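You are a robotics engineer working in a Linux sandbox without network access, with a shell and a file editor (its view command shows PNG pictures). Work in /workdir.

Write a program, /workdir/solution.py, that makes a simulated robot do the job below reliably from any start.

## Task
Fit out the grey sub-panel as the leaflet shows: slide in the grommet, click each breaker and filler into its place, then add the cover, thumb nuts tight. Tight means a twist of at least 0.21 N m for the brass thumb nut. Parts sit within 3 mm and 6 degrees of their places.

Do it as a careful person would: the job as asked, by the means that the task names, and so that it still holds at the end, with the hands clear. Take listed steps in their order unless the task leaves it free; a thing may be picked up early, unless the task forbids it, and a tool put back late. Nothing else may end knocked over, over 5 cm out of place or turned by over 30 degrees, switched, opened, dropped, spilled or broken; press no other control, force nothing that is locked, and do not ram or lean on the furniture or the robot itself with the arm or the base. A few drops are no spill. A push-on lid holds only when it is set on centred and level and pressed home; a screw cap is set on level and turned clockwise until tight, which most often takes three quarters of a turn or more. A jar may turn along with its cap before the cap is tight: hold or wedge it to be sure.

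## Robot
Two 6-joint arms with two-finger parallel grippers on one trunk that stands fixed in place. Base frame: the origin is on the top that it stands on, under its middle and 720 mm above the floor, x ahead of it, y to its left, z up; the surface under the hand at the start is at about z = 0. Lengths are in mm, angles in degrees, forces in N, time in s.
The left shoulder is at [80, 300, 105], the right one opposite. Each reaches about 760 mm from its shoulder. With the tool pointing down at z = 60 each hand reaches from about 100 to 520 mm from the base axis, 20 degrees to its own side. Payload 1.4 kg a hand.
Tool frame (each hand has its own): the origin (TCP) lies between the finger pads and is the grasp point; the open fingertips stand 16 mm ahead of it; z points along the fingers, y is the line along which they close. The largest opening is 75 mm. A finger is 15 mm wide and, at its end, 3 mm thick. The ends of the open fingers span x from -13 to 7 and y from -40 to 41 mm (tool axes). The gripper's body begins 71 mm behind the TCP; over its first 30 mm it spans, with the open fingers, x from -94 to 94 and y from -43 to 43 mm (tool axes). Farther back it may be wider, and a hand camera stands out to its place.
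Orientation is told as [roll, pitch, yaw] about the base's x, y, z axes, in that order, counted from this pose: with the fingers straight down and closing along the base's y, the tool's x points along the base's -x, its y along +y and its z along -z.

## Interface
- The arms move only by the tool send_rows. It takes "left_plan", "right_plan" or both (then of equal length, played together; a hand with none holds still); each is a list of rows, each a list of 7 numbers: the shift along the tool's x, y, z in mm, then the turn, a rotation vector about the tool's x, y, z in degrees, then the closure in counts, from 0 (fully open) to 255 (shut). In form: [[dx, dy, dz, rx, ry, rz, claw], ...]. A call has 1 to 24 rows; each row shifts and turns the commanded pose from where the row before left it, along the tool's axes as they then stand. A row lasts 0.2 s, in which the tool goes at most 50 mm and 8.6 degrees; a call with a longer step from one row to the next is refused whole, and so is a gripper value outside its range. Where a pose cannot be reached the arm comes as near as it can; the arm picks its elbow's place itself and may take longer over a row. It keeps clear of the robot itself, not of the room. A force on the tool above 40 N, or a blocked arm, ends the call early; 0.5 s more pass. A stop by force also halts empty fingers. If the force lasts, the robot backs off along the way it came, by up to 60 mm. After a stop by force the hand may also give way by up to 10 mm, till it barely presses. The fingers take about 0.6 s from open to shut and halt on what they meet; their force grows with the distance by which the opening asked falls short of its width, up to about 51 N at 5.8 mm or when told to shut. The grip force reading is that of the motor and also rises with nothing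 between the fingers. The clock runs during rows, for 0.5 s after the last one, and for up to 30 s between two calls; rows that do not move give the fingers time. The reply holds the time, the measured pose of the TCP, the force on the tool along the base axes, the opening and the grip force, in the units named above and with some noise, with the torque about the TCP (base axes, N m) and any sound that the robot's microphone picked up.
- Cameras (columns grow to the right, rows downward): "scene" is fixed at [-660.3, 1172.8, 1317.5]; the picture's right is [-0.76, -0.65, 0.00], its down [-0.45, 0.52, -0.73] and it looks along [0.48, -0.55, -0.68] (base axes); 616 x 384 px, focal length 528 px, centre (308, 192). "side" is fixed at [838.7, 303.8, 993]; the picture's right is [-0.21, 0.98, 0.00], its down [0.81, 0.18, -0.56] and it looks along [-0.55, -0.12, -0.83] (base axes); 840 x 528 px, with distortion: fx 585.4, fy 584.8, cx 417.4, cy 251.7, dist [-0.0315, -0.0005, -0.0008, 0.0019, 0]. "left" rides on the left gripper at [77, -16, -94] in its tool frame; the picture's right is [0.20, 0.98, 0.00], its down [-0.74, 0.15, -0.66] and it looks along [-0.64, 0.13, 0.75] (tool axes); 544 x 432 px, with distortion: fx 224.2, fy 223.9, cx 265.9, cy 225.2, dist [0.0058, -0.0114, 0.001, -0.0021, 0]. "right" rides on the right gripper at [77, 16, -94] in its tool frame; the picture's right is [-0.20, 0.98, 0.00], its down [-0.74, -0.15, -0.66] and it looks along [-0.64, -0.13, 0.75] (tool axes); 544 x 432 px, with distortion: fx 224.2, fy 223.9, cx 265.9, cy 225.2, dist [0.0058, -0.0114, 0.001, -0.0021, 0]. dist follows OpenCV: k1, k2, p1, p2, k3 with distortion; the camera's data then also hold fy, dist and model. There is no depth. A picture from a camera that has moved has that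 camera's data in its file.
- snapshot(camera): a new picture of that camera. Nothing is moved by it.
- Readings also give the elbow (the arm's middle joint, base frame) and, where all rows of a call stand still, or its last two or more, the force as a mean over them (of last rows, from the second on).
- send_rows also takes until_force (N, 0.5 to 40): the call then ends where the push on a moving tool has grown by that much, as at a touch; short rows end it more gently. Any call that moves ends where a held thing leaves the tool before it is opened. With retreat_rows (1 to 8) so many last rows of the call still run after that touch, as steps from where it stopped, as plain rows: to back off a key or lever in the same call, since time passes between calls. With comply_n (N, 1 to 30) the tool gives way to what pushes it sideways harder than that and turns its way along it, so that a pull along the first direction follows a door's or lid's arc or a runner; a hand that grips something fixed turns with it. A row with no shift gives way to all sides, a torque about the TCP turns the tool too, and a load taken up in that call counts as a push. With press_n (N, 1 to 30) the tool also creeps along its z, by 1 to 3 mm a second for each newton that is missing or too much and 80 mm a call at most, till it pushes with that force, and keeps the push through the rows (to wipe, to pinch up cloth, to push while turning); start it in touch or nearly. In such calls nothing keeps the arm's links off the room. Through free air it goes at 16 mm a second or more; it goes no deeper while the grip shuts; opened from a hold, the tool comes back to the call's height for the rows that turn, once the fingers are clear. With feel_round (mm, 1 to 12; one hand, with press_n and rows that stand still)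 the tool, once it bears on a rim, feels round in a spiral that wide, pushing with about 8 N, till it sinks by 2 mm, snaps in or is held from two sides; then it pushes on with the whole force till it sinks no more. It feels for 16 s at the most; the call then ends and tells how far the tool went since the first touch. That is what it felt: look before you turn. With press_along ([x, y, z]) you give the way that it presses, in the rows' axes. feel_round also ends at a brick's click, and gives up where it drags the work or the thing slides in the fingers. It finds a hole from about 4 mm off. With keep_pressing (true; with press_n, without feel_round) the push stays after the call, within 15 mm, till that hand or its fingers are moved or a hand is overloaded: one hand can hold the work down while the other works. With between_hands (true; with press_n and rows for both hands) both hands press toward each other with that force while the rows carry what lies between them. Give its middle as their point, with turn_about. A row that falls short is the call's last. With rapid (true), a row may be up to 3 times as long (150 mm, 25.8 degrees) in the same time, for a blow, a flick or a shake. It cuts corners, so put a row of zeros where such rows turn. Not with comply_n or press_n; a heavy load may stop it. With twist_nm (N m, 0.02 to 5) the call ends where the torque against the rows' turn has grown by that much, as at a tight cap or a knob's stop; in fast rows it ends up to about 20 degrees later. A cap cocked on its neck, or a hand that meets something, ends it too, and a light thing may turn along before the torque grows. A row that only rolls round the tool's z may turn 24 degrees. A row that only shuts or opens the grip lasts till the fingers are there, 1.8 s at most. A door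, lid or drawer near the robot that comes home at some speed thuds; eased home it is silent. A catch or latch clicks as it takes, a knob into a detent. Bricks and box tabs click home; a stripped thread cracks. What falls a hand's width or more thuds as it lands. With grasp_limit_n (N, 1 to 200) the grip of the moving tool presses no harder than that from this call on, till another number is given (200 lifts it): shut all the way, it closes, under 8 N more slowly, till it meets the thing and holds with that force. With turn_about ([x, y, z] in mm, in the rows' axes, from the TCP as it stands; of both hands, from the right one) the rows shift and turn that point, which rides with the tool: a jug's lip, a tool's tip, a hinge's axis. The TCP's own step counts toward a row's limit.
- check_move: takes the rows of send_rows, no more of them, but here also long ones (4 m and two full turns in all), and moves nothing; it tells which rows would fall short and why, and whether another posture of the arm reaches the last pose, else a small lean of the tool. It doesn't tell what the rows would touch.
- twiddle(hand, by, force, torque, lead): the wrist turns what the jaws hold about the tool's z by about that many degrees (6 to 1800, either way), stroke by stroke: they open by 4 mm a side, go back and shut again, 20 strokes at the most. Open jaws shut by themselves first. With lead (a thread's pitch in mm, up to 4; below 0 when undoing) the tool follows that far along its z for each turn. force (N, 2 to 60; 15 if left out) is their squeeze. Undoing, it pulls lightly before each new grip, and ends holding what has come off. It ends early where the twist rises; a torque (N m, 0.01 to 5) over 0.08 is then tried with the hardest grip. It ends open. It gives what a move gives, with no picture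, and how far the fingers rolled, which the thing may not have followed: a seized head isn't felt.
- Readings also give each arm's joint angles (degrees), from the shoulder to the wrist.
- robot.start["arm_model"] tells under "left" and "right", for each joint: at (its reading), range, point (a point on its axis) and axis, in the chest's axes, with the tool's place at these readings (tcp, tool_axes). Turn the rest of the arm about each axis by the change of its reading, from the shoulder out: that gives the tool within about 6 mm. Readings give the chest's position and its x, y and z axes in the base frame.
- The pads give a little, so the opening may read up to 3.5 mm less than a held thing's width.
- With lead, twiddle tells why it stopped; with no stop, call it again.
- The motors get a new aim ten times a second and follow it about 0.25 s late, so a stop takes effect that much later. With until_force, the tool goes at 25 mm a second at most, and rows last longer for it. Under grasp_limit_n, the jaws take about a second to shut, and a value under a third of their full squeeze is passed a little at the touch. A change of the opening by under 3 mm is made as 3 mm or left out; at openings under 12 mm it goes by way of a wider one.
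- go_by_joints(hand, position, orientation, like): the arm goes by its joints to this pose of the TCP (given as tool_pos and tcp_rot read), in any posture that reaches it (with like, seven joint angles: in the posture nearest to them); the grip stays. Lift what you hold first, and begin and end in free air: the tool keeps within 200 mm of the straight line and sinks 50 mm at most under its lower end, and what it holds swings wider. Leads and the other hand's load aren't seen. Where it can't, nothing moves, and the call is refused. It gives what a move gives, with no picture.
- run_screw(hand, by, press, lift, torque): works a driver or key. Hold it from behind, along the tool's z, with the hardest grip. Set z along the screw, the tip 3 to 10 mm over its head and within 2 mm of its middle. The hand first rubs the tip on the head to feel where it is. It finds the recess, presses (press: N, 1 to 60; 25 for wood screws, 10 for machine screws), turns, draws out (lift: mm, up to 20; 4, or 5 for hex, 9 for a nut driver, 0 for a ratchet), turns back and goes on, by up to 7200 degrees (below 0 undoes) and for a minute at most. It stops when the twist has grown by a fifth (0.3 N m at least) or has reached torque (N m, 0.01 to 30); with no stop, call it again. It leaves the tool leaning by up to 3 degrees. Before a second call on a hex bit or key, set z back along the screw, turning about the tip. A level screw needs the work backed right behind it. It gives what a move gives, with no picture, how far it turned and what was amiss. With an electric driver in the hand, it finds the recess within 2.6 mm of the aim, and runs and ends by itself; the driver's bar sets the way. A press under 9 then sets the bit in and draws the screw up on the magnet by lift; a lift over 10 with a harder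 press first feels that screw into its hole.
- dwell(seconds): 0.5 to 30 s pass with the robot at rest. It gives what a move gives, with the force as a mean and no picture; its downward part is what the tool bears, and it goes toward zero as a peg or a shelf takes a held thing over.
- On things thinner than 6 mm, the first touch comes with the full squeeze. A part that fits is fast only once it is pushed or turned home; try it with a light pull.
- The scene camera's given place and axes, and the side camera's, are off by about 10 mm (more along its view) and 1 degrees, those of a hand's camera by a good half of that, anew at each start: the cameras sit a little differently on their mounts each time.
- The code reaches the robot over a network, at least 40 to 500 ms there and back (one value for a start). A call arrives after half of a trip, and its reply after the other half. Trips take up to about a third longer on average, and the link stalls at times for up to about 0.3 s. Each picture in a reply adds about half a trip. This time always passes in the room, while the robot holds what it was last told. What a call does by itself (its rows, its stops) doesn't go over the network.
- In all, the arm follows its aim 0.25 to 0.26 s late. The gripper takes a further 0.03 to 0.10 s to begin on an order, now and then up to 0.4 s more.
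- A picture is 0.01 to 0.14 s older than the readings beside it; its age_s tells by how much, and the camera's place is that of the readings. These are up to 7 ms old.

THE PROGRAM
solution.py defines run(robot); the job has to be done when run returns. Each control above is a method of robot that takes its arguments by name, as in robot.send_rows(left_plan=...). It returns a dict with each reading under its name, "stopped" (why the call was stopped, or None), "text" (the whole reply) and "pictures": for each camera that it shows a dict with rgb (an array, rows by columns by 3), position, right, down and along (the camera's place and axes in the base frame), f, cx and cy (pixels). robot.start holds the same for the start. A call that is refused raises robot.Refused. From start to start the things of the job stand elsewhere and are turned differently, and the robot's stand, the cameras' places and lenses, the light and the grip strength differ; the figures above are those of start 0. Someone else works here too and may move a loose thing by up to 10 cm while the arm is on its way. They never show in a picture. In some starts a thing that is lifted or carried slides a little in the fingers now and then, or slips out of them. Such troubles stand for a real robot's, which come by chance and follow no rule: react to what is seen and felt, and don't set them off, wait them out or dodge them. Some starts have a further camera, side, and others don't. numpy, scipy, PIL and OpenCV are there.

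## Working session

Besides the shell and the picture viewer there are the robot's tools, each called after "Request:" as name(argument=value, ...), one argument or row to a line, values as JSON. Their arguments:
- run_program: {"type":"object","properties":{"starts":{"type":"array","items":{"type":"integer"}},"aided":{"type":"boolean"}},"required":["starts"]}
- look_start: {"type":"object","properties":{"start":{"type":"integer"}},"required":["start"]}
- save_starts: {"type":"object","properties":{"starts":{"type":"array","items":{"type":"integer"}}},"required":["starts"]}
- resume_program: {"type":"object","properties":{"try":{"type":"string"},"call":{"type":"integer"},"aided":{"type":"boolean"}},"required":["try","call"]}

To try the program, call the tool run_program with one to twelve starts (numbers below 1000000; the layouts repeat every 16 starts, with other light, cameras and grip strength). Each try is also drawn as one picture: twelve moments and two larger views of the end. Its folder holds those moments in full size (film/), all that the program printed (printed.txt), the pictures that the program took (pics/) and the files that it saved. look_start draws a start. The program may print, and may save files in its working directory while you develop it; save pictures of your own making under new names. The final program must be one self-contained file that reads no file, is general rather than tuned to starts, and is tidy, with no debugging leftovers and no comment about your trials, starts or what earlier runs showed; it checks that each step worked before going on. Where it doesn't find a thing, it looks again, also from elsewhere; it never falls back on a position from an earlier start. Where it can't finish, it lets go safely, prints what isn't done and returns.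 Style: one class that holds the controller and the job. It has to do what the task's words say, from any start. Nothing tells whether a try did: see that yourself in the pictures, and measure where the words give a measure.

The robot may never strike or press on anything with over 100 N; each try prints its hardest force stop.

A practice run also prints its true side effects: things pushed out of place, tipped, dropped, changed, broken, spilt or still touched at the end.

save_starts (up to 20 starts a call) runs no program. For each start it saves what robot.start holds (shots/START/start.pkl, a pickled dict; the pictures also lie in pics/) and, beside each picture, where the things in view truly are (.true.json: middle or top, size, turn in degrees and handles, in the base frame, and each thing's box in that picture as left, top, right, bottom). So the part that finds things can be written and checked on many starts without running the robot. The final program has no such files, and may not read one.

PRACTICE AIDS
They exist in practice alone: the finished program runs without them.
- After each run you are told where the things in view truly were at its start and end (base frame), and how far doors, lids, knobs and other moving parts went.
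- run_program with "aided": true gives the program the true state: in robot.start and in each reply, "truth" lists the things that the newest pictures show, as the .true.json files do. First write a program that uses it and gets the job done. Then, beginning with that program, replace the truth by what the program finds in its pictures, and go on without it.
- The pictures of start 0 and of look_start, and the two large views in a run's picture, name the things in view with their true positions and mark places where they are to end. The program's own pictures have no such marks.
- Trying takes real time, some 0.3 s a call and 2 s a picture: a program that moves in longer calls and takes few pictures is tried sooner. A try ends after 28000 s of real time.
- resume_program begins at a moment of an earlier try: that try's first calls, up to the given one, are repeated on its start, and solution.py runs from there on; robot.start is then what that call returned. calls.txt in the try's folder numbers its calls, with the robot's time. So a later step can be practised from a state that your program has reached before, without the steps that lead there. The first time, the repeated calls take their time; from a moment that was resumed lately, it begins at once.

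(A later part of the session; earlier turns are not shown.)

```bash
cd /workdir; cat src/e_look.py src/h_survey.py
```

```text
    def body(self, arm, margin=0):
        """An arm's links and hand as boxes, for the other arm to avoid and for pictures to leave out."""
        links = self.links(arm)
        boxes = [("other", about(42), about(42), (0, 300), links[1]), ("other", (0, 290), about(42), (10, 105), links[2]),
                 ("other", (-48, 96), about(48), (-120, 0), links[3]),
                 ("other", (-94, 107), about(60), (-166, -70), links[6]), ("other", (-65, 7), about(60), (-70, 16), links[6])]
        form = shape(boxes)
        form.half += margin
        return Record(kind="arm", shape=form, pose=np.eye(4))

    def surroundings(self):
        """The walls, and what lies beyond this work place."""
        middle = self.panel.pose[Y, 3] if self.panel else -280
        wall, end = middle + WALL_BESIDE_PANEL, middle - WALL_BESIDE_PANEL - 30
        boxes = [("other", (720, 900), about(2000), (0, 900)), ("other", (-200, 900), (wall, wall + 200), (0, 900)),
                 ("other", (-2000, -70), about(2000), (-1, 0)), ("other", about(2000), (end - 2000, end), (-1, 0))]
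        return [FIXTURES] + [Record(shape=shape([box]), pose=np.eye(4)) for box in boxes]

    def scenery(self, view, skip=None):
        """All that may show in a picture."""
        return [thing for thing in self.things + [view.arm.load] if thing and thing is not skip] + view.others

    def neighbours(self, view, thing, pose):
        """What may show in front of a thing or behind it."""
        eye = view.camera[:3, 3]
        line = carry(pose, thing.shape.middle[None])[0] - eye
        others = [FIXTURES]
        for other in self.scenery(view, thing):
            offset = middle_of(other) - eye
            aside = norm(np.cross(offset, line)) / norm(line)
            if aside < other.shape.radius + 1.5 * thing.shape.radius * max(1, norm(offset) / norm(line)):
                others.append(other)
        return others

    def fit(self, view, thing, start, expected, spread, reach=7):
        """Fit a thing's edges to a picture."""
        fit, others = Record(pose=start), self.neighbours(view, thing, start)
        for reaches in ((reach, 0.6 * reach + 1, 3), (3, 2, 2)):
            edges = seen_edges(view, thing, fit.pose, others)
            if len(edges) < 12:
                return None
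            fit = align(view, edges, fit.pose, expected, spread, reaches)
        away = twist_between(expected, fit.pose)
        fit.surprise = away @ np.linalg.solve(spread, away)
        return fit

    def colours_of(self, view, thing, pose):
        """The share of the thing that has the right colours at this pose, and the clouds that its cap shows."""
        patch = chart(view, pixels_over(view, carry(pose, thing.shape.corners), 700), self.neighbours(view, thing, pose))
        depth, material, _ = cast(view.camera[:3, 3], patch.rays, gather([Record(shape=thing.shape, pose=pose)]))
        shows = depth < patch.depth
        cap = shows & (material == NUMBER.get(thing.kind))
        match = (patch.likeness[shows, material[shows]].sum() + 1) / (shows.sum() + 2)
        return match, patch.clouds[cap].sum(0) / (cap.sum() + 30)

    def spread_of(self, view, thing):
        slopes = self.sensitivity(view.arm, thing, thing.pose)
        return slopes @ self.covariance @ slopes.T + np.diag(np.repeat(np.maximum(standards(thing).floor, (1, 0.4)) / 2, 3) ** 2)

    def track(self, view, thing):
        """Measure a known thing anew. True: it is there. False: it should show but doesn't. None: can't tell.

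        One picture can't measure a thing that lies askew; it only shows if its colours are gone."""
        distance = norm(middle_of(thing) - view.camera[:3, 3])
        showing = sample(view.clear, pixels_of(view, carry(thing.pose, thing.shape.footprint))).mean()
        needs = standards(thing)
        if showing < needs.showing or distance > SIGHT + thing.shape.radius:
            return None
        if thing.kind in GRASPS and askew(thing.kind, thing.pose[None])[0] == 2:
            return None if self.colours_of(view, thing, thing.pose)[0] > 0.4 else False
        spread = self.spread_of(view, thing)
        doubt = np.sqrt(np.trace(spread[:3, :3])) + np.radians(np.sqrt(np.trace(spread[3:, 3:]))) * thing.shape.radius / 2
        doubt *= view.lens["f"] / distance
        for rough in (False, True) if doubt < 5 or not thing.sightings else (True, True):
            start = thing.pose
            if rough:
                edges = seen_edges(view, thing, start, [])
                if len(edges) < 20:
                    return None
                start = rough_align(view, edges, start, 4 * spread, (5, 3.5, 2.5, 2), self.random)
            fit = self.fit(view, thing, start, thing.pose, spread)
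            if not fit or len(fit.edges) < (100 if thing is self.panel else 30):
                return None
            match, cap = self.colours_of(view, thing, fit.pose)
            coloured = match > (0.35 if thing.sightings > 1 and fit.share > 0.62 else 0.55)
            if fit.share > needs.share and fit.support > needs.support and coloured and fit.surprise < 30:
                if thing.kind == "nut" and wrong_way_up(view, fit.pose):
                    return False
                self.absorb(view, thing, fit, needs.floor)
                self.count_sighting(view, thing, fit, cap)
                return True
        return False

    @staticmethod
    def count_sighting(view, thing, fit, cap):
        """A sighting counts if it is from a new place and fixes the thing both ways.

        All of them decide a cap's colour. Glare whitens any cap, so a little colour is enough."""
        thing.misses = 0
        if fit.hold > (1 if thing.shape.radius < 100 else 3) and norm(view.camera[:3, 3] - thing.seen_from) > 40:
            thing.sightings, thing.seen_from = thing.sightings + 1, view.camera[:3, 3]
        thing.votes += cap
        if thing.kind in POLES:
            votes = {colour: thing.votes @ (CLOUD_NAMES == colour) for colour in POLES} | {"white": 0.05 * thing.votes.sum()}
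            votes[thing.kind] += 0.02
            thing.kind = max((colour for colour in POLES if POLES[colour] == POLES[thing.kind]), key=votes.get)
            thing.shape = SHAPES[thing.kind]

    def sure(self):
        """The things that have been seen from more than one place, and not been missed since."""
        return [thing for thing in self.things if thing.sightings > 1 and not thing.misses]

    def missing(self):
        """The kinds of which fewer are known for sure than there have to be."""
        known = [thing.kind for thing in self.sure()] + [arm.load.kind for arm in self.arms if arm.load] + INVENTORY[:self.done]
        return [kind for kind in TUMBLES if known.count(kind) < INVENTORY.count(kind)]

    def guesses(self, view, seed, scenery):
        """What could rest where a pixel looks, and how much of the picture each guess explains."""
        for kind, tumbles in TUMBLES.items():
            form = SHAPES[kind]
            spot = on_level(view, seed[None], min(form.middle[Z], 25))[0]
            reach = min(1.6 * form.radius + 10, form.radius + 50) * view.lens["f"] / norm(spot - view.camera[:3, 3])
            window = np.clip([seed - reach, seed + reach], 0, view.clear.shape[::-1])
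            patch = chart(view, np.transpose(grid(*np.linspace(*window, 22).T)), scenery)
            telling = patch.likeness[:, NUMBER.get(kind, form.material[0])] - patch.explained
            if (telling > 0.5).sum() > (2 if form.radius < 100 else 25):
                for tumble, usual in tumbles:
                    pose, gain = best_rest(view, patch, form, resting(kind, tumble), spot[:2], self.random)
                    rays = rays_of(view, seed + 3.0 * np.array([(0, 0), (0, 1), (0, -1), (1, 0), (-1, 0)]))
                    if np.isfinite(cast(view.camera[:3, 3], rays, gather([Record(shape=form, pose=pose)]))[0]).any():
                        yield Record(gain=gain * np.ptp(window, axis=0).prod(), usual=usual, kind=kind, shape=form, pose=pose)

    def shortlist(self, view, guesses):
        """The two best guesses, by their colours, their edges and how usual they are."""
        most = max([guess.gain for guess in guesses], default=0)
        guesses = [guess for guess in guesses if guess.gain > 0.8 * most]
        for guess in guesses:
            fit = len(guesses) > 1 and self.fit(view, guess, guess.pose, guess.pose, np.diag(np.square([4, 4, 1, 1, 1, 7])))
            guess.merit = guess.gain / most + (fit.share if fit else 0) + 0.15 * guess.usual
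        return sorted(guesses, key=lambda guess: -guess.merit)[:2]

    def discover(self, view):
        """Enter what the picture shows and the map lacks, from the thickest unexplained patch on."""
        height, width = view.clear.shape
        pixels = np.transpose(grid(np.arange(0, width, 4.0), np.arange(0, height, 4.0)))
        untried, changed = np.ones((height // 4, width // 4), np.uint8), True
        for _ in range(12):
            if changed:
                scenery = [thing for thing in self.scenery(view) if not getattr(thing, "misses", 0)] + self.surroundings()
                whole = chart(view, pixels, scenery)
                distance = norm(on_level(view, whole.pixels, 15) - view.camera[:3, 3])
                cells = tuple((whole.pixels // 4).astype(int).T[::-1])
                odd = np.zeros_like(untried)
                odd[cells] = (whole.explained < 0.35) & (distance < SIGHT + 40)
            thickness = (cv2.distanceTransform(odd, cv2.DIST_L2, 3) * untried)[cells] - 0.5
            thickness *= np.where(thickness > 1, 4 * distance / view.lens["f"], 0)
            if thickness.max() < 5 or not self.missing():
                return
            seed = whole.pixels[thickness.argmax()]
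            radius = (1.5 * thickness.max() + 12) * view.lens["f"] / distance[thickness.argmax()] / 4
            cv2.circle(untried, tuple(map(int, seed // 4)), int(radius), 0, -1)
            guesses = self.shortlist(view, list(self.guesses(view, seed, scenery)))
            changed = any(self.admit(view, guess.kind, guess.pose) for guess in guesses)

    def admit(self, view, kind, pose):
        """Try a guess, unless it cuts into the panel's base; if it holds, it takes the place of what it contradicts."""
        body = np.maximum(carry(pose, SHAPES[kind].footprint), (-np.inf, -np.inf, 0.6 * SEAT_Z))
        if kind not in self.missing() or room_around(body, 0, [self.panel]).min() < -5:
            return False
        doubted = [thing for thing in self.things if thing.misses]
        self.things = [thing for thing in self.things if not thing.misses]
        slack = 3 + SHAPES[kind].radius / 20
        thing = self.add(view.arm, kind, pose, (slack, slack, 7 if SHAPES[kind].radius < 100 else 3))
        found = self.track(view, thing) and thing.sightings > 0
        self.things += doubted
        for other in [other for other in self.things if found and other is not thing]:
            if room_around(carry(thing.pose, thing.shape.footprint), 0, [other]).min() < -5:
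                if other is not self.panel and (other.misses or other.sightings < 2):
                    self.forget(other)
                else:
                    found = False
        if found:
            alike = [other for other in self.things if other.kind == kind]
            if len(alike) > INVENTORY[self.done:].count(kind):
                self.forget(max(alike, key=lambda other: (other.misses, -other.sightings)))
        else:
            self.forget(thing)
        return found

    def bar_guesses(self, view):
        """Poses of the panel, from patches that could be its copper bus bar."""
        redness = np.minimum(view.colour[..., 1], view.colour[..., 1] - 2 * view.colour[..., 2])
        warm = (redness > 0.045) & (view.colour[..., 0] > 0.3) & (view.clear > 0)
        _, labels, stats, _ = cv2.connectedComponentsWithStats(cv2.erode(warm.astype(np.uint8), np.ones((3, 3))))
        for label in np.flatnonzero((stats[:, 4] > 120) & (stats[:, 4] < 9000)):
            spots = on_level(view, np.argwhere(labels == label)[:, ::-1], 16)[:, :2]
            centre, sides, angle = cv2.minAreaRect(spots.astype(np.float32))
            if 8 < min(sides) < 26 and 60 < max(sides) < 210:
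                yaw = (angle + 90 * (sides[0] > sides[1]) + 90) % 180 - 90
                for slide in {0, *np.round(np.array([-1, 1]) * max(0, 78 - max(sides) / 2) / 15) * 15}:
                    yield shift(*centre) @ turn(Z, yaw) @ shift(y=slide)

    def seek_panel(self, view):
        """Find the panel without trusting the arm's readings."""
        for guess in self.bar_guesses(view):
            panel = self.panel or self.add(view.arm, "panel", guess, (60, 60, 20))
            ray = (guess[:3, 3] - view.camera[:3, 3]) / norm(guess[:3, 3] - view.camera[:3, 3])
            loose = np.diag(np.square([3.0, 3, 3, 4, 4, 3]))
            loose[:3, :3] += 20**2 * np.outer(ray, ray) + 10**2 * np.outer(guess[:3, Y], guess[:3, Y])
            edges = seen_edges(view, panel, guess, [])
            if len(edges) > 300:
                start = rough_align(view, edges, guess, loose, (7, 5, 3.5, 2.5, 2), self.random)
                fit = self.fit(view, panel, start, panel.pose, self.spread_of(view, panel))
                if fit and fit.share > 0.53 and fit.agrees.sum() > 230 and fit.surprise < 30:
                    self.absorb(view, panel, fit, standards(panel).floor)
                    self.panel = panel
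                    return True
            if not self.panel:
                self.forget(panel)
        return False

    # Finding the things.

    def glance(self, arm):
        return self.view_of(arm, self.robot.snapshot(camera=arm.name)["pictures"][arm.name])

    def look(self, arm):
        """Take a picture and bring all that shows in it up to date."""
        view = self.glance(arm)
        view.panel_found = arm.panel_looks >= 2 and self.track(view, self.panel)
        if not view.panel_found and view.panel_found is not None and not arm.load:
            view.panel_found = self.seek_panel(view)
        arm.panel_looks += bool(view.panel_found)
        if arm.panel_looks >= 3:
            self.review(view)
        return view

    def review(self, view):
        """Measure the known things, drop those that are gone, entered twice or a mere face of a breaker, and enter new ones."""
        for thing in sorted(self.things, key=lambda thing: norm(thing.pose[:3, 3] - view.camera[:3, 3])):
            if thing is not self.panel and self.track(view, thing) is False:
                if thing.sightings > 1:
                    self.doubt(thing)
                else:
                    thing.misses += 1
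                if thing.misses > min(thing.sightings, 3) or self.colours_of(view, thing, thing.pose)[0] < 0.4:
                    self.forget(thing)
        for thing, other in itertools.combinations(sorted(self.sure(), key=lambda thing: (thing.shape.radius, thing.sightings)), 2):
            twice = thing.kind == other.kind and norm(middle_of(thing) - middle_of(other)) < 10
            if twice or thing.kind == "grommet" and other.kind in POLES and room_around(middle_of(thing)[None], 0, [other])[0] < -3:
                self.forget(thing)
        if self.missing():
            self.discover(view)

    def lookouts(self, arm):
        """Clear postures from which the camera looks at the table."""
        postures = self.random.uniform((-120, -25, -62, -32, -40, -104), (120, 60, 40, -11, 40, 104), (9000, 6))
        height = self.links(arm, postures)[:, 6, Z, 3]
        postures = postures[(height > 125) & (height < 230)]
        return postures[self.clearance(arm, postures, OPEN_WIDTH, self.obstacles(arm) + self.clutter()) > self.berth(arm) + 3]

    def in_sight(self, arm, joints, points, farthest, steepest):
        """Which of the points the camera has in view at each of the readings, near enough and from high enough."""
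        cameras = self.links(arm, joints)[:, 6] @ self.mount(arm)
        local = carry(inverse(cameras), points)
        clear = cv2.erode(hand_mask(arm.lens, arm.side, OPEN_WIDTH, self.mount(arm)), np.ones((25, 25)))
        shows = (sample(clear, project(arm.lens, local)) > 0.5) & (local[..., Z] > 50)
        return shows & (norm(local) < farthest) & (cameras[:, None, Z, 3] - points[:, Z] > steepest * norm(local))

    def visit(self, arm, posture):
        """Look from a posture, if there is a way to it."""
        try:
            self.travel(arm, posture, OPEN_WIDTH, blind=True)
        except RuntimeError:
            return None
        return self.look(arm)

    def find_panel(self):
        """Search the strip ahead of the robot with both cameras."""
        for arm in self.arms:
            self.look(arm)
        x, y = grid(np.arange(200, 401, 50.0), np.arange(-500, 501, 50.0))
        cells, wanted = np.c_[x, y, 0 * x + 15], np.ones(len(x))
        for arm in [arm for arm in self.arms for _ in range(3)] * 4:
            if self.panel:
                return
            postures = self.lookouts(arm)
            postures = postures[np.abs(postures[:, 0] + 25 * arm.side) < 45]
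            seen = self.in_sight(arm, postures, cells, 430, 0.55)
            best = (seen @ wanted / (1 + np.abs(postures - arm.joints).max(1) / 100)).argmax()
            wanted[seen[best]] *= 0.3
            self.visit(arm, postures[best])
        if not self.panel:
            raise RuntimeError("the panel is not found")

    def calibrate(self, arm):
        """Learn an arm's errors by looking at the panel from very different postures."""
        self.engage(arm)
        x, y = grid(np.linspace(-100, 100, 5), np.linspace(-120, 120, 5))
        visited = [arm.joints]
        while arm.panel_looks < 7 and len(visited) < 16:
            postures = self.lookouts(arm)
            share = self.in_sight(arm, postures, carry(self.panel.pose, np.c_[x, y, 0 * x + 20]), 470, 0.5).mean(1)
            postures = postures[share >= (0.7 if arm.panel_looks > 2 else 0.85) * share.max()]
            visited.append(postures[norm((postures[:, None] - visited) * (2, 2, 2, 3, 2, 0.7)).min(1).argmax()])
            self.visit(arm, visited[-1])
        if arm.panel_looks < 3:
            raise RuntimeError(f"the {arm.name} camera does not find the panel")

    def look_from_best(self, worth):
        """Look from the posture, of either arm, that is worth the most for the way to it; the arm, that posture and the view."""
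        choices = []
        for arm in self.arms:
            postures = self.lookouts(arm)
            moves = np.abs(postures - arm.joints).max(1)
            merits = worth(arm, postures) * (moves > 15) / (200 + moves + 100 * (arm is not self.working))
            choices += [(merits.max(), arm, postures[merits.argmax()])] if len(postures) else []
        _, arm, posture = max(choices, key=lambda choice: choice[0])
        self.engage(arm)
        return arm, posture, self.visit(arm, posture)

    def seek(self, kinds, near, looks):
        """Look round, first near a point, until none of these kinds is missing; the views taken."""
        x, y = grid(np.arange(-20, 601, 40.0), np.arange(-600, 661, 40.0) + self.panel.pose[Y, 3])
        cells = np.c_[x, y, 0 * x + 15]
        wanted = np.ones(len(cells)) if near is None else 0.01 + np.exp(-(norm(cells[:, :2] - near[:2]) / 130) ** 2)
        views = []
        for _ in range(looks):
            missing = set(kinds) & set(self.missing())
            if not missing:
                break
            unsure = [thing for thing in self.things if thing.kind in missing and (thing.misses or thing.sightings < 2)]
            spots = np.concatenate([cells] + [carry(thing.pose, thing.shape.landmarks) for thing in unsure])
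            weights = np.r_[wanted, np.full(len(spots) - len(cells), wanted.sum() / 100)]
            arm, posture, view = self.look_from_best(lambda arm, postures: self.in_sight(arm, postures, spots, SIGHT, 0.55) @ weights)
            seen = self.in_sight(arm, posture[None], cells, SIGHT, 0.55)[0]
            wanted[seen] *= 0.7
            if view:
                eye = view.camera[:3, 3]
                wanted[seen] *= np.where(cast(eye, cells[seen] - eye, gather(self.scenery(view)))[0] > 1, 0.3, 1)
                views.append(view)
        return views

    def survey(self):
        """Find the panel, learn both arms' errors on it, and find the parts."""
        self.find_panel()
        for arm in self.arms:
            self.calibrate(arm)
        self.seek(INVENTORY, None, 40)

    def inspect(self, point):
        """Views of what is at a point, from near by and from different sides."""
        views, eyes, around = [], [point], point + np.transpose(grid(*[(-25, 25)] * 3))

        def worth(arm, postures):
            cameras = (self.links(arm, postures)[:, 6] @ self.mount(arm))[:, :3, 3]
            apart = norm(cameras[:, None] - eyes).min(1).clip(None, 130)
            return self.in_sight(arm, postures, around, SIGHT, 0.7).mean(1) ** 4 * apart / norm(cameras - point) ** 2

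        for _ in range(5):
            arm, posture, view = self.look_from_best(worth)
            eyes.append((self.links(arm, posture)[6] @ self.mount(arm))[:3, 3])
            views += [view] * bool(view)
        return views

    def likeliest_stray(self, views, kind, near, reach):
        clues = list(find_clues(views, self.sure(), self.surroundings()))
        return stray_pose(clues, kind, near, reach, self.sure(), self.random)

    def seek_stray(self, kind, last, views):
        """Enter a lost thing that lies askew, or on another, if the views and some closer ones show it."""
        form, found = SHAPES[kind], self.likeliest_stray(views, kind, last, 300)
        closer = self.inspect(carry(found.pose, form.middle[None])[0]) if found.showing > 1 else []
        if kind not in self.missing() or not closer:
            return
        found = self.likeliest_stray(views + closer, kind, found.pose, form.radius + 30)
        if found.edges > max(1.5, 0.28 * found.showing) and abs(found.gap) < 6:
            outline = carry(found.pose, form.footprint)
            self.things = [thing for thing in self.things if thing.sightings > 1 and not thing.misses
                           or thing.kind != kind and room_around(outline, 0, [thing]).min() > 0]
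            pose = found.pose @ turn(Z, np.degrees(np.arctan2(-found.pose[Z, X], found.pose[Z, Y])) * (kind == "nut"))
            flat = settled(form, pose)
            on_table = is_flat(flat) and (pose - flat)[Z] @ (*form.middle, 1) < 2.5
            thing = self.add(self.working, kind, flat if on_table else pose, (1, 1, 2))
            thing.sightings, thing.stray = 2, not on_table

    def search(self, needed):
        """Find what has got lost, near where it was; the kind that is needed now, anywhere.

        What the fingers have never held may have been a false sighting, so it is sought everywhere once, too."""
        for loss in self.losses[::-1]:
            views = self.seek([loss.kind], loss.pose[:3, 3], 8)
            if not loss.nearby:
                self.seek([loss.kind], None, 25)
                loss.nearby = True
            if views and loss.kind in self.missing():
                self.seek_stray(loss.kind, loss.pose, views)
        self.seek([needed], None, 25)
        self.losses = [loss for loss in self.losses if loss.kind in self.missing()]
```

```bash
cd /workdir; cat src/f_move.py src/d_filter.py src/z_run.py
```

```text
    # Moving.

    def obstacles(self, arm, skip=None):
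        """All that the arm has to avoid. The leaflet is taken to be everywhere until it is found."""
        others = [thing for thing in self.things if thing is not skip] + self.surroundings()[:3]
        if not any(thing.kind == "leaflet" and thing.sightings > 1 for thing in self.things):
            others.append(Record(shape=shape([("other", (0, 90), about(2000), (0, 320))]), pose=shift(500) @ turn(Y, 29)))
        return others + [self.body(other, 15) for other in self.arms if arm and other is not arm]

    def clutter(self):
        """Where something unknown may lie: low on the table and, while a thing is lost, on the panel."""
        boxes = [("other", about(2000), about(2000), (-100, 55))]
        if self.losses:
            boxes.append(("other", about(108), about(125), (0, 110), self.panel.pose))
        return [Record(shape=shape([box]), pose=np.eye(4)) for box in boxes]

    def clearance(self, arm, joints, width, obstacles, load=None, floor=0):
        """How far the arm keeps from everything, itself and its own axis too, at each of these readings.

        The load is points in the tool's frame."""
        links, spheres = self.links(arm, joints), arm.spheres
        points = np.concatenate([carry(links[:, link], spheres[spheres[:, 0] == link, 1:4]) for link in (1, 2, 3, 6)], 1)
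        points += (spheres[:, 5] * np.reshape(width, (-1, 1)) / 2)[..., None] * links[:, 6, None, :3, Y]
        beside_upper_arm = carry(inverse(links[:, 1]), points[:, spheres[:, 0] == 6])
        beside_upper_arm[..., Z] -= np.clip(beside_upper_arm[..., Z], 0, 264)
        own = (norm(beside_upper_arm) - 42 - spheres[spheres[:, 0] == 6, 4]).min(1)
        own = np.minimum(own, (inverse(links[:, 0]) @ links[:, 4])[:, X, 3] - 30)
        radii = spheres[:, 4]
        if load is not None:
            points = np.concatenate([points, carry(links[:, 6], load)], 1)
            radii = np.pad(radii, (0, load.shape[-2]))
        return np.minimum(own, np.minimum(points[..., Z] - radii - floor, room_around(points, radii, obstacles)).min(1))

    def slack(self, arm, joints):
        """How many degrees the nearest joint is from its limit, as read or truly; -1 out of reach."""
        margins = np.minimum(joints - JOINT_LOW + np.minimum(arm.errors[:6], 0), JOINT_HIGH - joints - np.maximum(arm.errors[:6], 0))
        return np.nan_to_num(margins.min(-1), nan=-1)

    def allowed(self, arm, tools, opening):
        """Whether the robot lets the tool go through these poses.

        By its own readings, it keeps a margin between its body and the fingers as they stand."""
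        stations = self.eased(arm, np.array(tools))[0]
        as_read = Record(side=arm.side, spheres=arm.spheres, errors=np.zeros_like(arm.errors))
        if self.clearance(as_read, stations, opening, [FIXTURES], floor=-np.inf).min() > 38:
            return True
        self.engage(arm)
        if not arm.load and abs(arm.width - opening) > 6:
            self.withdraw(arm)
            self.set_fingers(arm, opening)
        above = self.eased(arm, shift(50, 0, 80) @ tools[0])[0]
        above = np.where(np.isnan(above), stations[0], above)
        tools = chain(arm.side, np.r_[np.linspace(arm.joints, above, 14), stations])[:, 6]
        rows = twist_between(np.eye(4), inverse(tools[:-1]) @ tools[1:])
        text = self.robot.check_move(**{arm.name + "_plan": [[*map(float, row), 0] for row in rows]})["text"]
        short = max(map(int, re.findall(r"\d+", text.split("(")[0])), default=0)
        return "no clear posture" not in text and (short <= len(rows) - len(stations) or "robot's body" not in text)

    def may_handle(self, arm, pose, hold):
        """Whether the robot lets the hand take or leave a thing at this pose."""
        tool = pose @ hold.tool
        return self.allowed(arm, [tool @ shift(z=-BACK_OFF), tool, shift(z=LIFT) @ tool], hold.opening)

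    def eased(self, arm, tools):
        """Readings for these tool poses, leant outward as little as brings them within reach, and that lean."""
        outward = tools[..., :2, 3] - (60, arm.side * SHOULDER_Y)
        bearing = shift(*np.moveaxis(tools[..., :3, 3], -1, 0)) @ turn(Z, np.degrees(np.arctan2(outward[..., Y], outward[..., X])))
        joints, leans = np.full(tools.shape[:-2] + (6,), np.nan), np.zeros(tools.shape[:-2])
        for lean in (24, 16, 10, 6, 3, 0):
            trial = self.joints_for(arm, bearing @ turn(Y, -lean) @ inverse(bearing) @ tools)
            good = self.slack(arm, trial) > 0.5
            joints[good], leans[good] = trial[good], lean
        return joints, leans

    def send(self, arm, rows, **options):
        """Send rows of shift and turn, with the arm's present claw; the last reply."""
        for first in range(0, len(rows), 24):
            plan = [[*map(float, row), arm.claw] for row in rows[first:first + 24]]
            reply = self.robot.send_rows(**{arm.name + "_plan": plan}, **options)
            self.read(reply)
            self.check_load(arm)
            if reply["stopped"]:
                break
        return reply

    def follow(self, arm, way, pace, rest=1, **options):
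        """Go through these readings, from the present ones, at a share of the top speed; then rest for some rows."""
        tools = [chain(arm.side, arm.joints)[6:]]
        for start, end in zip([arm.joints] + way, way):
            coarse = chain(arm.side, np.linspace(start, end, 9))[:, 6]
            steps = twist_between(coarse[:-1], coarse[1:])
            count = int(8 * max(norm(steps[:, :3]).max() / 46, norm(steps[:, 3:]).max() / 8) / pace) + 1
            tools.append(chain(arm.side, np.linspace(start, end, count + 1)[1:])[:, 6])
        tools = np.concatenate(tools)
        rows = twist_between(np.eye(4), inverse(tools[:-1]) @ tools[1:])
        return self.send(arm, np.r_[rows, np.zeros((rest, 6))], **options)

    def route(self, arm, goal, width, blind):
        """Readings by way of which the arm gets clear to the goal; blind, it keeps above whatever may lie about.

        Random moves, mostly upward, branch out from both ends till two of them can be joined."""
        obstacles, ends = self.obstacles(arm) + self.clutter() * blind, np.array([arm.joints, goal])
        load = carry(arm.load.grip, arm.load.shape.hull) if arm.load else None
        rooms, tools = self.clearance(arm, ends, width, obstacles, load), chain(arm.side, ends)[:, 6]

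        def clear(start, end):
            path = np.linspace(start, end, int(np.abs(end - start).max() / 2.5) + 3)
            away = chain(arm.side, path)[:, 6, None] - tools
            away = norm(away[..., :3, 3]) + 30 * norm(away[..., :3, X])
            wanted = (rooms - 1.5 + 0.15 * away).min(1).clip(None, self.berth(arm))
            return all((self.clearance(arm, path[part], width, obstacles, load) > wanted[part]).all()
                       for part in (slice(2, None, 5), slice(None)))

        if clear(*ends):
            return [goal]
        trees = [[[end]] for end in ends]
        for trial in range(500):
            grown, other = trees[trial % 2], trees[1 - trial % 2]
            branch = grown[self.random.integers(len(grown))]
            detour = self.random.normal(size=6) * (0.4, 0.7, 0.7, 0.6, 0.5, 0.5) - (0, 0.7, 0.4, 0, 0, 0)
            via = branch[-1] + self.random.uniform(0, 0.15) * (other[0][0] - branch[-1])
            via = (via + self.random.uniform(3, min(6 + trial / 2, 35)) * detour).clip(JOINT_LOW + 5, JOINT_HIGH - 5)
            if clear(branch[-1], via):
                grown.append(branch + [via])
                for rest in (other[0], other[-1])[:len(other)]:
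                    if clear(via, rest[-1]):
                        way = (grown[-1] + rest[::-1])[::1 - trial % 2 * 2]
                        for i in range(len(way) - 2, 0, -1):
                            if clear(way[i - 1], way[i + 1]):
                                del way[i]
                        return way[1:]
        raise RuntimeError(f"no clear way for the {arm.name} arm")

    @staticmethod
    def berth(arm):
        """The distance to keep from things on the way."""
        return 16 if arm.panel_looks > 3 else 35

    def withdraw(self, arm, blind=False):
        """Get a hand out of a tight spot, by short steps, till its load is clear or its empty fingers could open and shut."""
        load = carry(arm.load.grip, arm.load.shape.hull) if arm.load else None
        obstacles, widths = self.obstacles(arm), [arm.width] if arm.load else [0, 25, 50, OPEN_WIDTH]
        for step in range(6):
            here, tool = np.tile(arm.joints, (len(widths), 1)), self.tool(arm)
            if self.clearance(arm, here, widths, obstacles + self.clutter() * blind, load).min() > 6:
                return
            ways = np.array([(0, 0, 1), -tool[:3, Z]])
            ways = np.r_[ways, ways.mean(0) + 0.4 * self.random.normal(size=(30, 3))]
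            ends = shift(*25 * ways.T / norm(ways)) @ tool
            joints = self.eased(arm, ends)[0]
            good = np.flatnonzero(np.isfinite(joints).all(1))
            if len(good):
                path = np.linspace(arm.joints, joints[good], 5)[1:].reshape(-1, 6)
                rooms = self.clearance(arm, path, arm.width, obstacles, load).reshape(4, -1).min(0)
                feet = self.clearance(arm, joints[good], OPEN_WIDTH, [FIXTURES], floor=-np.inf)
                merits = rooms.clip(None, 4) + feet.clip(None, 25) / 6 + 2 * ways[good, Z] / norm(ways[good]) + (good < 2)
                self.glide(arm, ends[good[(merits + step / 2 * self.random.random(len(good))).argmax()]], until_force=25)

    def travel(self, arm, goal, width=None, blind=False):
        """Go through free air to these readings, with empty fingers set to a width, and let the soft arm come to rest."""
        self.withdraw(arm)
        if width is not None and width < arm.width - 5:
            self.set_fingers(arm, width)
        arm.claw = arm.claw if width is None else claw_for(width)
        for pace in (0.9, 0.5, 0.3):
            reply = self.follow(arm, self.route(arm, goal, max(arm.width, width or 0), blind), pace, rest=7)
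            if np.abs(arm.joints - goal).max() < (2.5 if reply["stopped"] else 8):
                return
        raise RuntimeError(f"the {arm.name} arm is held up")

    def glide(self, arm, tool, pace=0.3, **options):
        """Go straight to a true pose of the tool, leaning only where it is out of reach."""
        start = self.tool(arm)
        twist = twist_between(start, tool)
        shares = np.linspace(0, 1, int(norm(twist[:3]) / 20) + 2)[1:]
        way = self.eased(arm, nudge(start, np.outer(shares, twist)))[0]
        if np.isnan(way).any():
            raise RuntimeError(f"the {arm.name} arm cannot reach")
        return self.follow(arm, list(way), pace, **options)

    def settle(self, arm, tool, tolerance, tries=4):
        """Correct what the soft joints leave of a short move, by less after an overshoot; how far off the tool stays."""
        miss = np.zeros(6)
        for tries_left in range(tries, -1, -1):
            before, miss = miss, twist_between(self.tool(arm), tool)
            if norm(miss[:3]) + 0.5 * norm(miss[3:]) < tolerance or not tries_left:
                return norm(miss[:3])
            step = miss * (0.6 if miss @ before < 0 else 1)
            if self.glide(arm, nudge(self.tool(arm), step))["stopped"] or norm(arm.force) > 18:
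                raise RuntimeError(f"the {arm.name} hand has met something")

    def move_by(self, arm, steps, **options):
        """Send rows that shift and turn the tool along the base's axes."""
        return self.send(arm, steps @ np.kron(np.eye(2), self.tool(arm)[:3, :3]), **options)

    def relax(self, arm):
        """Give way to what pushes and turns the tool, till it barely presses."""
        for _ in range(4):
            if norm(arm.force) > 3.5 or norm(arm.moment) > 0.2:
                self.move_by(arm, np.array([[*np.clip(1.5 * arm.force, -15, 15), *np.clip(4 * arm.moment, -2, 2)], np.zeros(6)]))

    def set_fingers(self, arm, width):
        arm.claw = claw_for(width)
        self.send(arm, np.zeros((3, 6)))

    def park(self, arm):
        """Fold the arm away to its own side."""
        postures = np.array([(arm.side * swing, -20, 18, -12, 0, 0) for swing in (95, 75, 55, 35, 15, 0, -20)], float)
        room = self.clearance(arm, postures, OPEN_WIDTH, self.obstacles(arm))
        posture = postures[room.clip(None, 24).round().argmax()]
        if np.abs(posture - arm.joints).max() > 4:
            self.travel(arm, posture, OPEN_WIDTH, blind=True)

    def park_both(self):
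        for arm in self.arms:
            self.working = arm
            self.park(arm)

    def engage(self, arm):
        """Make room for the arm that is to work."""
        for other in self.arms:
            if other is not arm and self.working is not arm:
                self.park(other)
        self.working = arm


class PanelFitter:
    """The controller and the job."""

    def __init__(self, robot):
        self.robot = robot
        self.troubles = (RuntimeError, ValueError, robot.Refused)
        self.random = np.random.default_rng(0)
        self.things = []
        self.entered = 0
        self.panel = None
        self.working = None
        self.done = 0
        self.clicked = False
        self.losses = []
        self.covariance = np.diag(np.r_[TRUNK_ERRORS, ARM_ERRORS, ARM_ERRORS] ** 2)
        self.trunk_errors = np.zeros(3)
        self.arms = [Record(name=name, side=side, states=3 + np.arange(len(ARM_ERRORS)) + i * len(ARM_ERRORS),
                            errors=np.zeros(len(ARM_ERRORS)), joints=None, claw=0, load=None, spheres=arm_spheres(side),
                            lens=robot.start["pictures"][name], grey=np.zeros(3), finger_looks=0, panel_looks=0)
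                     for i, (name, side) in enumerate((("right", -1), ("left", 1)))]
        self.read(robot.start)
        for arm in self.arms:
            arm.given_mount = inverse(chain(arm.side, arm.joints)[6]) @ camera_pose(arm.lens)

    # What is known of the arms and the things: one Kalman filter.

    def read(self, reply):
        """Take in a reply's readings. Joints that have moved have new play."""
        self.clicked |= "snap" in reply.get("text", "")
        for arm in self.arms:
            roll, pitch, yaw = reply[arm.name + "_tcp_rot"]
            tool = shift(*reply[arm.name + "_tool_pos"]) @ turn(Z, yaw) @ turn(Y, pitch) @ turn(X, roll) @ DOWN
            joints = solve_joints(arm.side, tool)
            if arm.joints is not None:
                kept, play = np.exp(-norm(joints - arm.joints) / 25 - np.abs(joints - arm.joints) / 10), arm.states[PLAY]
                arm.errors[PLAY] *= kept
                self.covariance[play] *= kept[:, None]
                self.covariance[:, play] *= kept
                self.covariance[play, play] += ARM_ERRORS[PLAY] ** 2 * (1 - kept**2)
            arm.joints, arm.width = joints, reply[arm.name + "_grip_width"]
            arm.force, arm.moment = np.array(reply[arm.name + "_contact_force"]), np.array(reply[arm.name + "_moment"])
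            if arm.load:
                arm.load.pose = self.tool(arm) @ arm.load.grip

    def trunk(self):
        height, roll, pitch = self.trunk_errors
        return shift(z=height) @ turn(X, roll) @ turn(Y, pitch)

    def links(self, arm, joints=None):
        """Where the arm's links and its tool truly are at these readings, by default the present ones."""
        joints = arm.joints if joints is None else joints
        bias = (error_terms(arm.side, joints) * arm.errors[JOINT_ERRORS].reshape(4, 6)).sum(-2)
        links = self.trunk() @ chain(arm.side, joints + bias)
        links[..., 6, :, :] = links[..., 6, :, :] @ shift(*arm.errors[HAND_ERROR])
        return links

    def joints_for(self, arm, tool):
        """The readings at which the tool truly has these poses."""
        true = solve_joints(arm.side, inverse(self.trunk()) @ tool @ shift(*-arm.errors[HAND_ERROR]))
        return true - (error_terms(arm.side, true - arm.errors[:6]) * arm.errors[JOINT_ERRORS].reshape(4, 6)).sum(-2)

    def tool(self, arm):
        return self.links(arm)[6]

    @staticmethod
    def mount(arm):
        return nudge(arm.given_mount, arm.errors[MOUNT_ERROR])

    def add(self, arm, kind, pose, doubt):
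        """Enter a thing that rests where the arm has seen or left it; its x, y and yaw join the filter."""
        taken = {thing.states[0] for thing in self.things}
        states = np.arange(3) + next(i for i in itertools.count(self.arms[-1].states[-1] + 1, 3) if i not in taken)
        self.entered += 1
        thing = Record(number=self.entered, kind=kind, shape=SHAPES[kind], pose=pose, states=states, sightings=0, misses=0,
                       seen_from=np.zeros(3), votes=np.zeros(len(CLOUD_ROWS)), failures=[], stray=False, held=False)
        self.covariance = np.pad(self.covariance, (0, max(0, states[-1] + 1 - len(self.covariance))))
        self.covariance[states] = self.covariance[:, states] = 0
        self.covariance[states, states] = np.square(doubt)
        ties = np.eye(len(self.covariance))
        ties[states] = 2 * ties[states] - self.sensitivity(arm, thing, pose)[[0, 1, 5]]
        self.covariance = ties @ self.covariance @ ties.T
        self.things.append(thing)
        return thing

    def forget(self, thing):
        self.things = [other for other in self.things if other is not thing]

    def doubt(self, thing):
        """A thing may have moved: it has to be found anew, beginning where it was."""
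        thing.misses += 1
        self.losses = [loss for loss in self.losses if loss.kind != thing.kind or norm((loss.pose - thing.pose)[:3, 3]) > 60]
        self.losses.append(Record(kind=thing.kind, pose=thing.pose, nearby=thing.held))

    def sensitivity(self, arm, thing, pose):
        """How the thing's pose, as the arm's camera sees it, changes with each state."""
        links, slopes = self.links(arm), np.zeros((6, len(self.covariance)))
        axes = np.r_[links[range(6), :3, JOINT_AXES], links[6, :3, :3].T, np.eye(3)[:2]]
        pivots = np.r_[links[:6, :3, 3], np.tile((links[6] @ self.mount(arm))[:3, 3], (3, 1)), np.zeros((2, 3))]
        turns = -np.c_[np.radians(np.cross(axes, pose[:3, 3] - pivots)), axes].T
        shifts = np.r_[-links[6, :3, :3], np.zeros((3, 3))]
        slopes[:, arm.states[MOUNT_ERROR]] = np.c_[shifts, turns[:, 6:9]]
        if thing:
            slopes[:, arm.states[JOINT_ERRORS]] = np.tile(turns[:, :6], 4) * error_terms(arm.side, arm.joints).ravel()
            slopes[:, arm.states[HAND_ERROR]] = shifts
            slopes[Z, 0], slopes[:, 1:3] = -1, turns[:, 9:]
            slopes[[0, 1, 5], thing.states] = 1
        return slopes

    def absorb(self, view, thing, fit, floor):
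        """Correct the filter by the fit of a thing, or with none of the fingers; floor is a fit's own error."""
        arm, before = view.arm, view.camera
        softening = np.linalg.inv(np.eye(6) + fit.information @ np.diag(np.repeat(floor, 3) ** 2))
        information, evidence = softening @ fit.information, softening @ fit.evidence
        change = np.zeros(len(self.covariance))
        for _ in range(3):
            moved = view.camera @ inverse(before)
            axes, seen = np.kron(np.eye(2), moved[:3, :3]), moved @ fit.pose
            slopes = axes.T @ self.sensitivity(arm, thing, seen)
            miss = axes.T @ twist_between(thing.pose if thing else self.tool(arm), seen) + slopes @ change
            reach = self.covariance @ slopes.T
            gain = reach @ np.linalg.inv(np.eye(6) + information @ slopes @ reach)
            step = gain @ (information @ miss + evidence) - change
            change += step
            self.trunk_errors += step[:3]
            for other in self.arms:
                other.errors += step[other.states]
            for other in self.things:
                x, y, yaw = step[other.states]
                other.pose = nudge(other.pose, (x, y, 0, 0, 0, yaw))
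            view.camera = self.tool(arm) @ self.mount(arm)
        if arm.load:
            arm.load.pose = self.tool(arm) @ arm.load.grip
        self.covariance -= gain @ information @ reach.T
        self.covariance = (self.covariance + self.covariance.T) / 2

    # Looking.

    def view_of(self, arm, picture):
        """A hand camera's picture, white-balanced on the grey fingers, which also tell how it is mounted."""
        rgb = picture["rgb"].astype(np.float32) / 255
        mask = hand_mask(picture, arm.side, arm.width, self.mount(arm))
        arm.grey += np.median(rgb[cv2.erode(1 - mask, np.ones((31, 31))) > 0], 0) + 0.01
        rgb *= arm.grey.mean() / arm.grey
        view = Record(arm=arm, lens=picture, rgb=rgb, colour=rgb @ OPPONENTS.T, clear=np.ones_like(mask),
                      camera=self.tool(arm) @ self.mount(arm), others=[self.body(other) for other in self.arms if other is not arm])
        view.brightness = table_brightness(view.colour)
        if arm.finger_looks < 4 and arm.width > OPEN_WIDTH - 1:
            self.fit_fingers(view)
        view.clear = hand_mask(picture, arm.side, arm.width, self.mount(arm))
        return view

    def fit_fingers(self, view):
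        arm, rows = view.arm, []
        for corners in finger_outline(arm.side, arm.width):
            for start, end in zip(corners, corners[1:]):
                count = max(2, int(norm(end - start) / 2.5))
                rows += [(*(start + (end - start) * (i + 0.5) / count), *(start - end) / norm(end - start), 0.6, 0.8, 0)
                         for i in range(count)]
        edges, tool = np.array(rows), self.tool(arm)
        slopes = self.sensitivity(arm, None, tool)
        spread = slopes @ self.covariance @ slopes.T
        start = tool if arm.finger_looks else rough_align(view, edges, tool, 2 * spread, (5, 3, 2), self.random)
        fit = align(view, edges, start, tool, spread, (4, 3, 2, 2))
        if fit.share > 0.55:
            self.absorb(view, None, fit, (0.3, 0.1))
            arm.finger_looks += 1
        return fit

    def give_up(self, trouble):
        """Tell what is left to do, leave what is held on the table and get the hands clear."""
        print(f"Stopped: {trouble}. Not done:", ", ".join([place.kind for place in PLACES[self.done:]] + ["parking the arms"]))
        for arm in sorted(self.arms, key=lambda arm: arm is not self.working):
            for step in (self.tidy_hand, self.tidy_hand, self.park):
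                try:
                    step(arm)
                except self.troubles as error:
                    print(f"The {arm.name} hand is not clear: {error}.")


def run(robot):
    fitter = PanelFitter(robot)
    try:
        fitter.work()
    except fitter.troubles as trouble:
        fitter.give_up(trouble)
```

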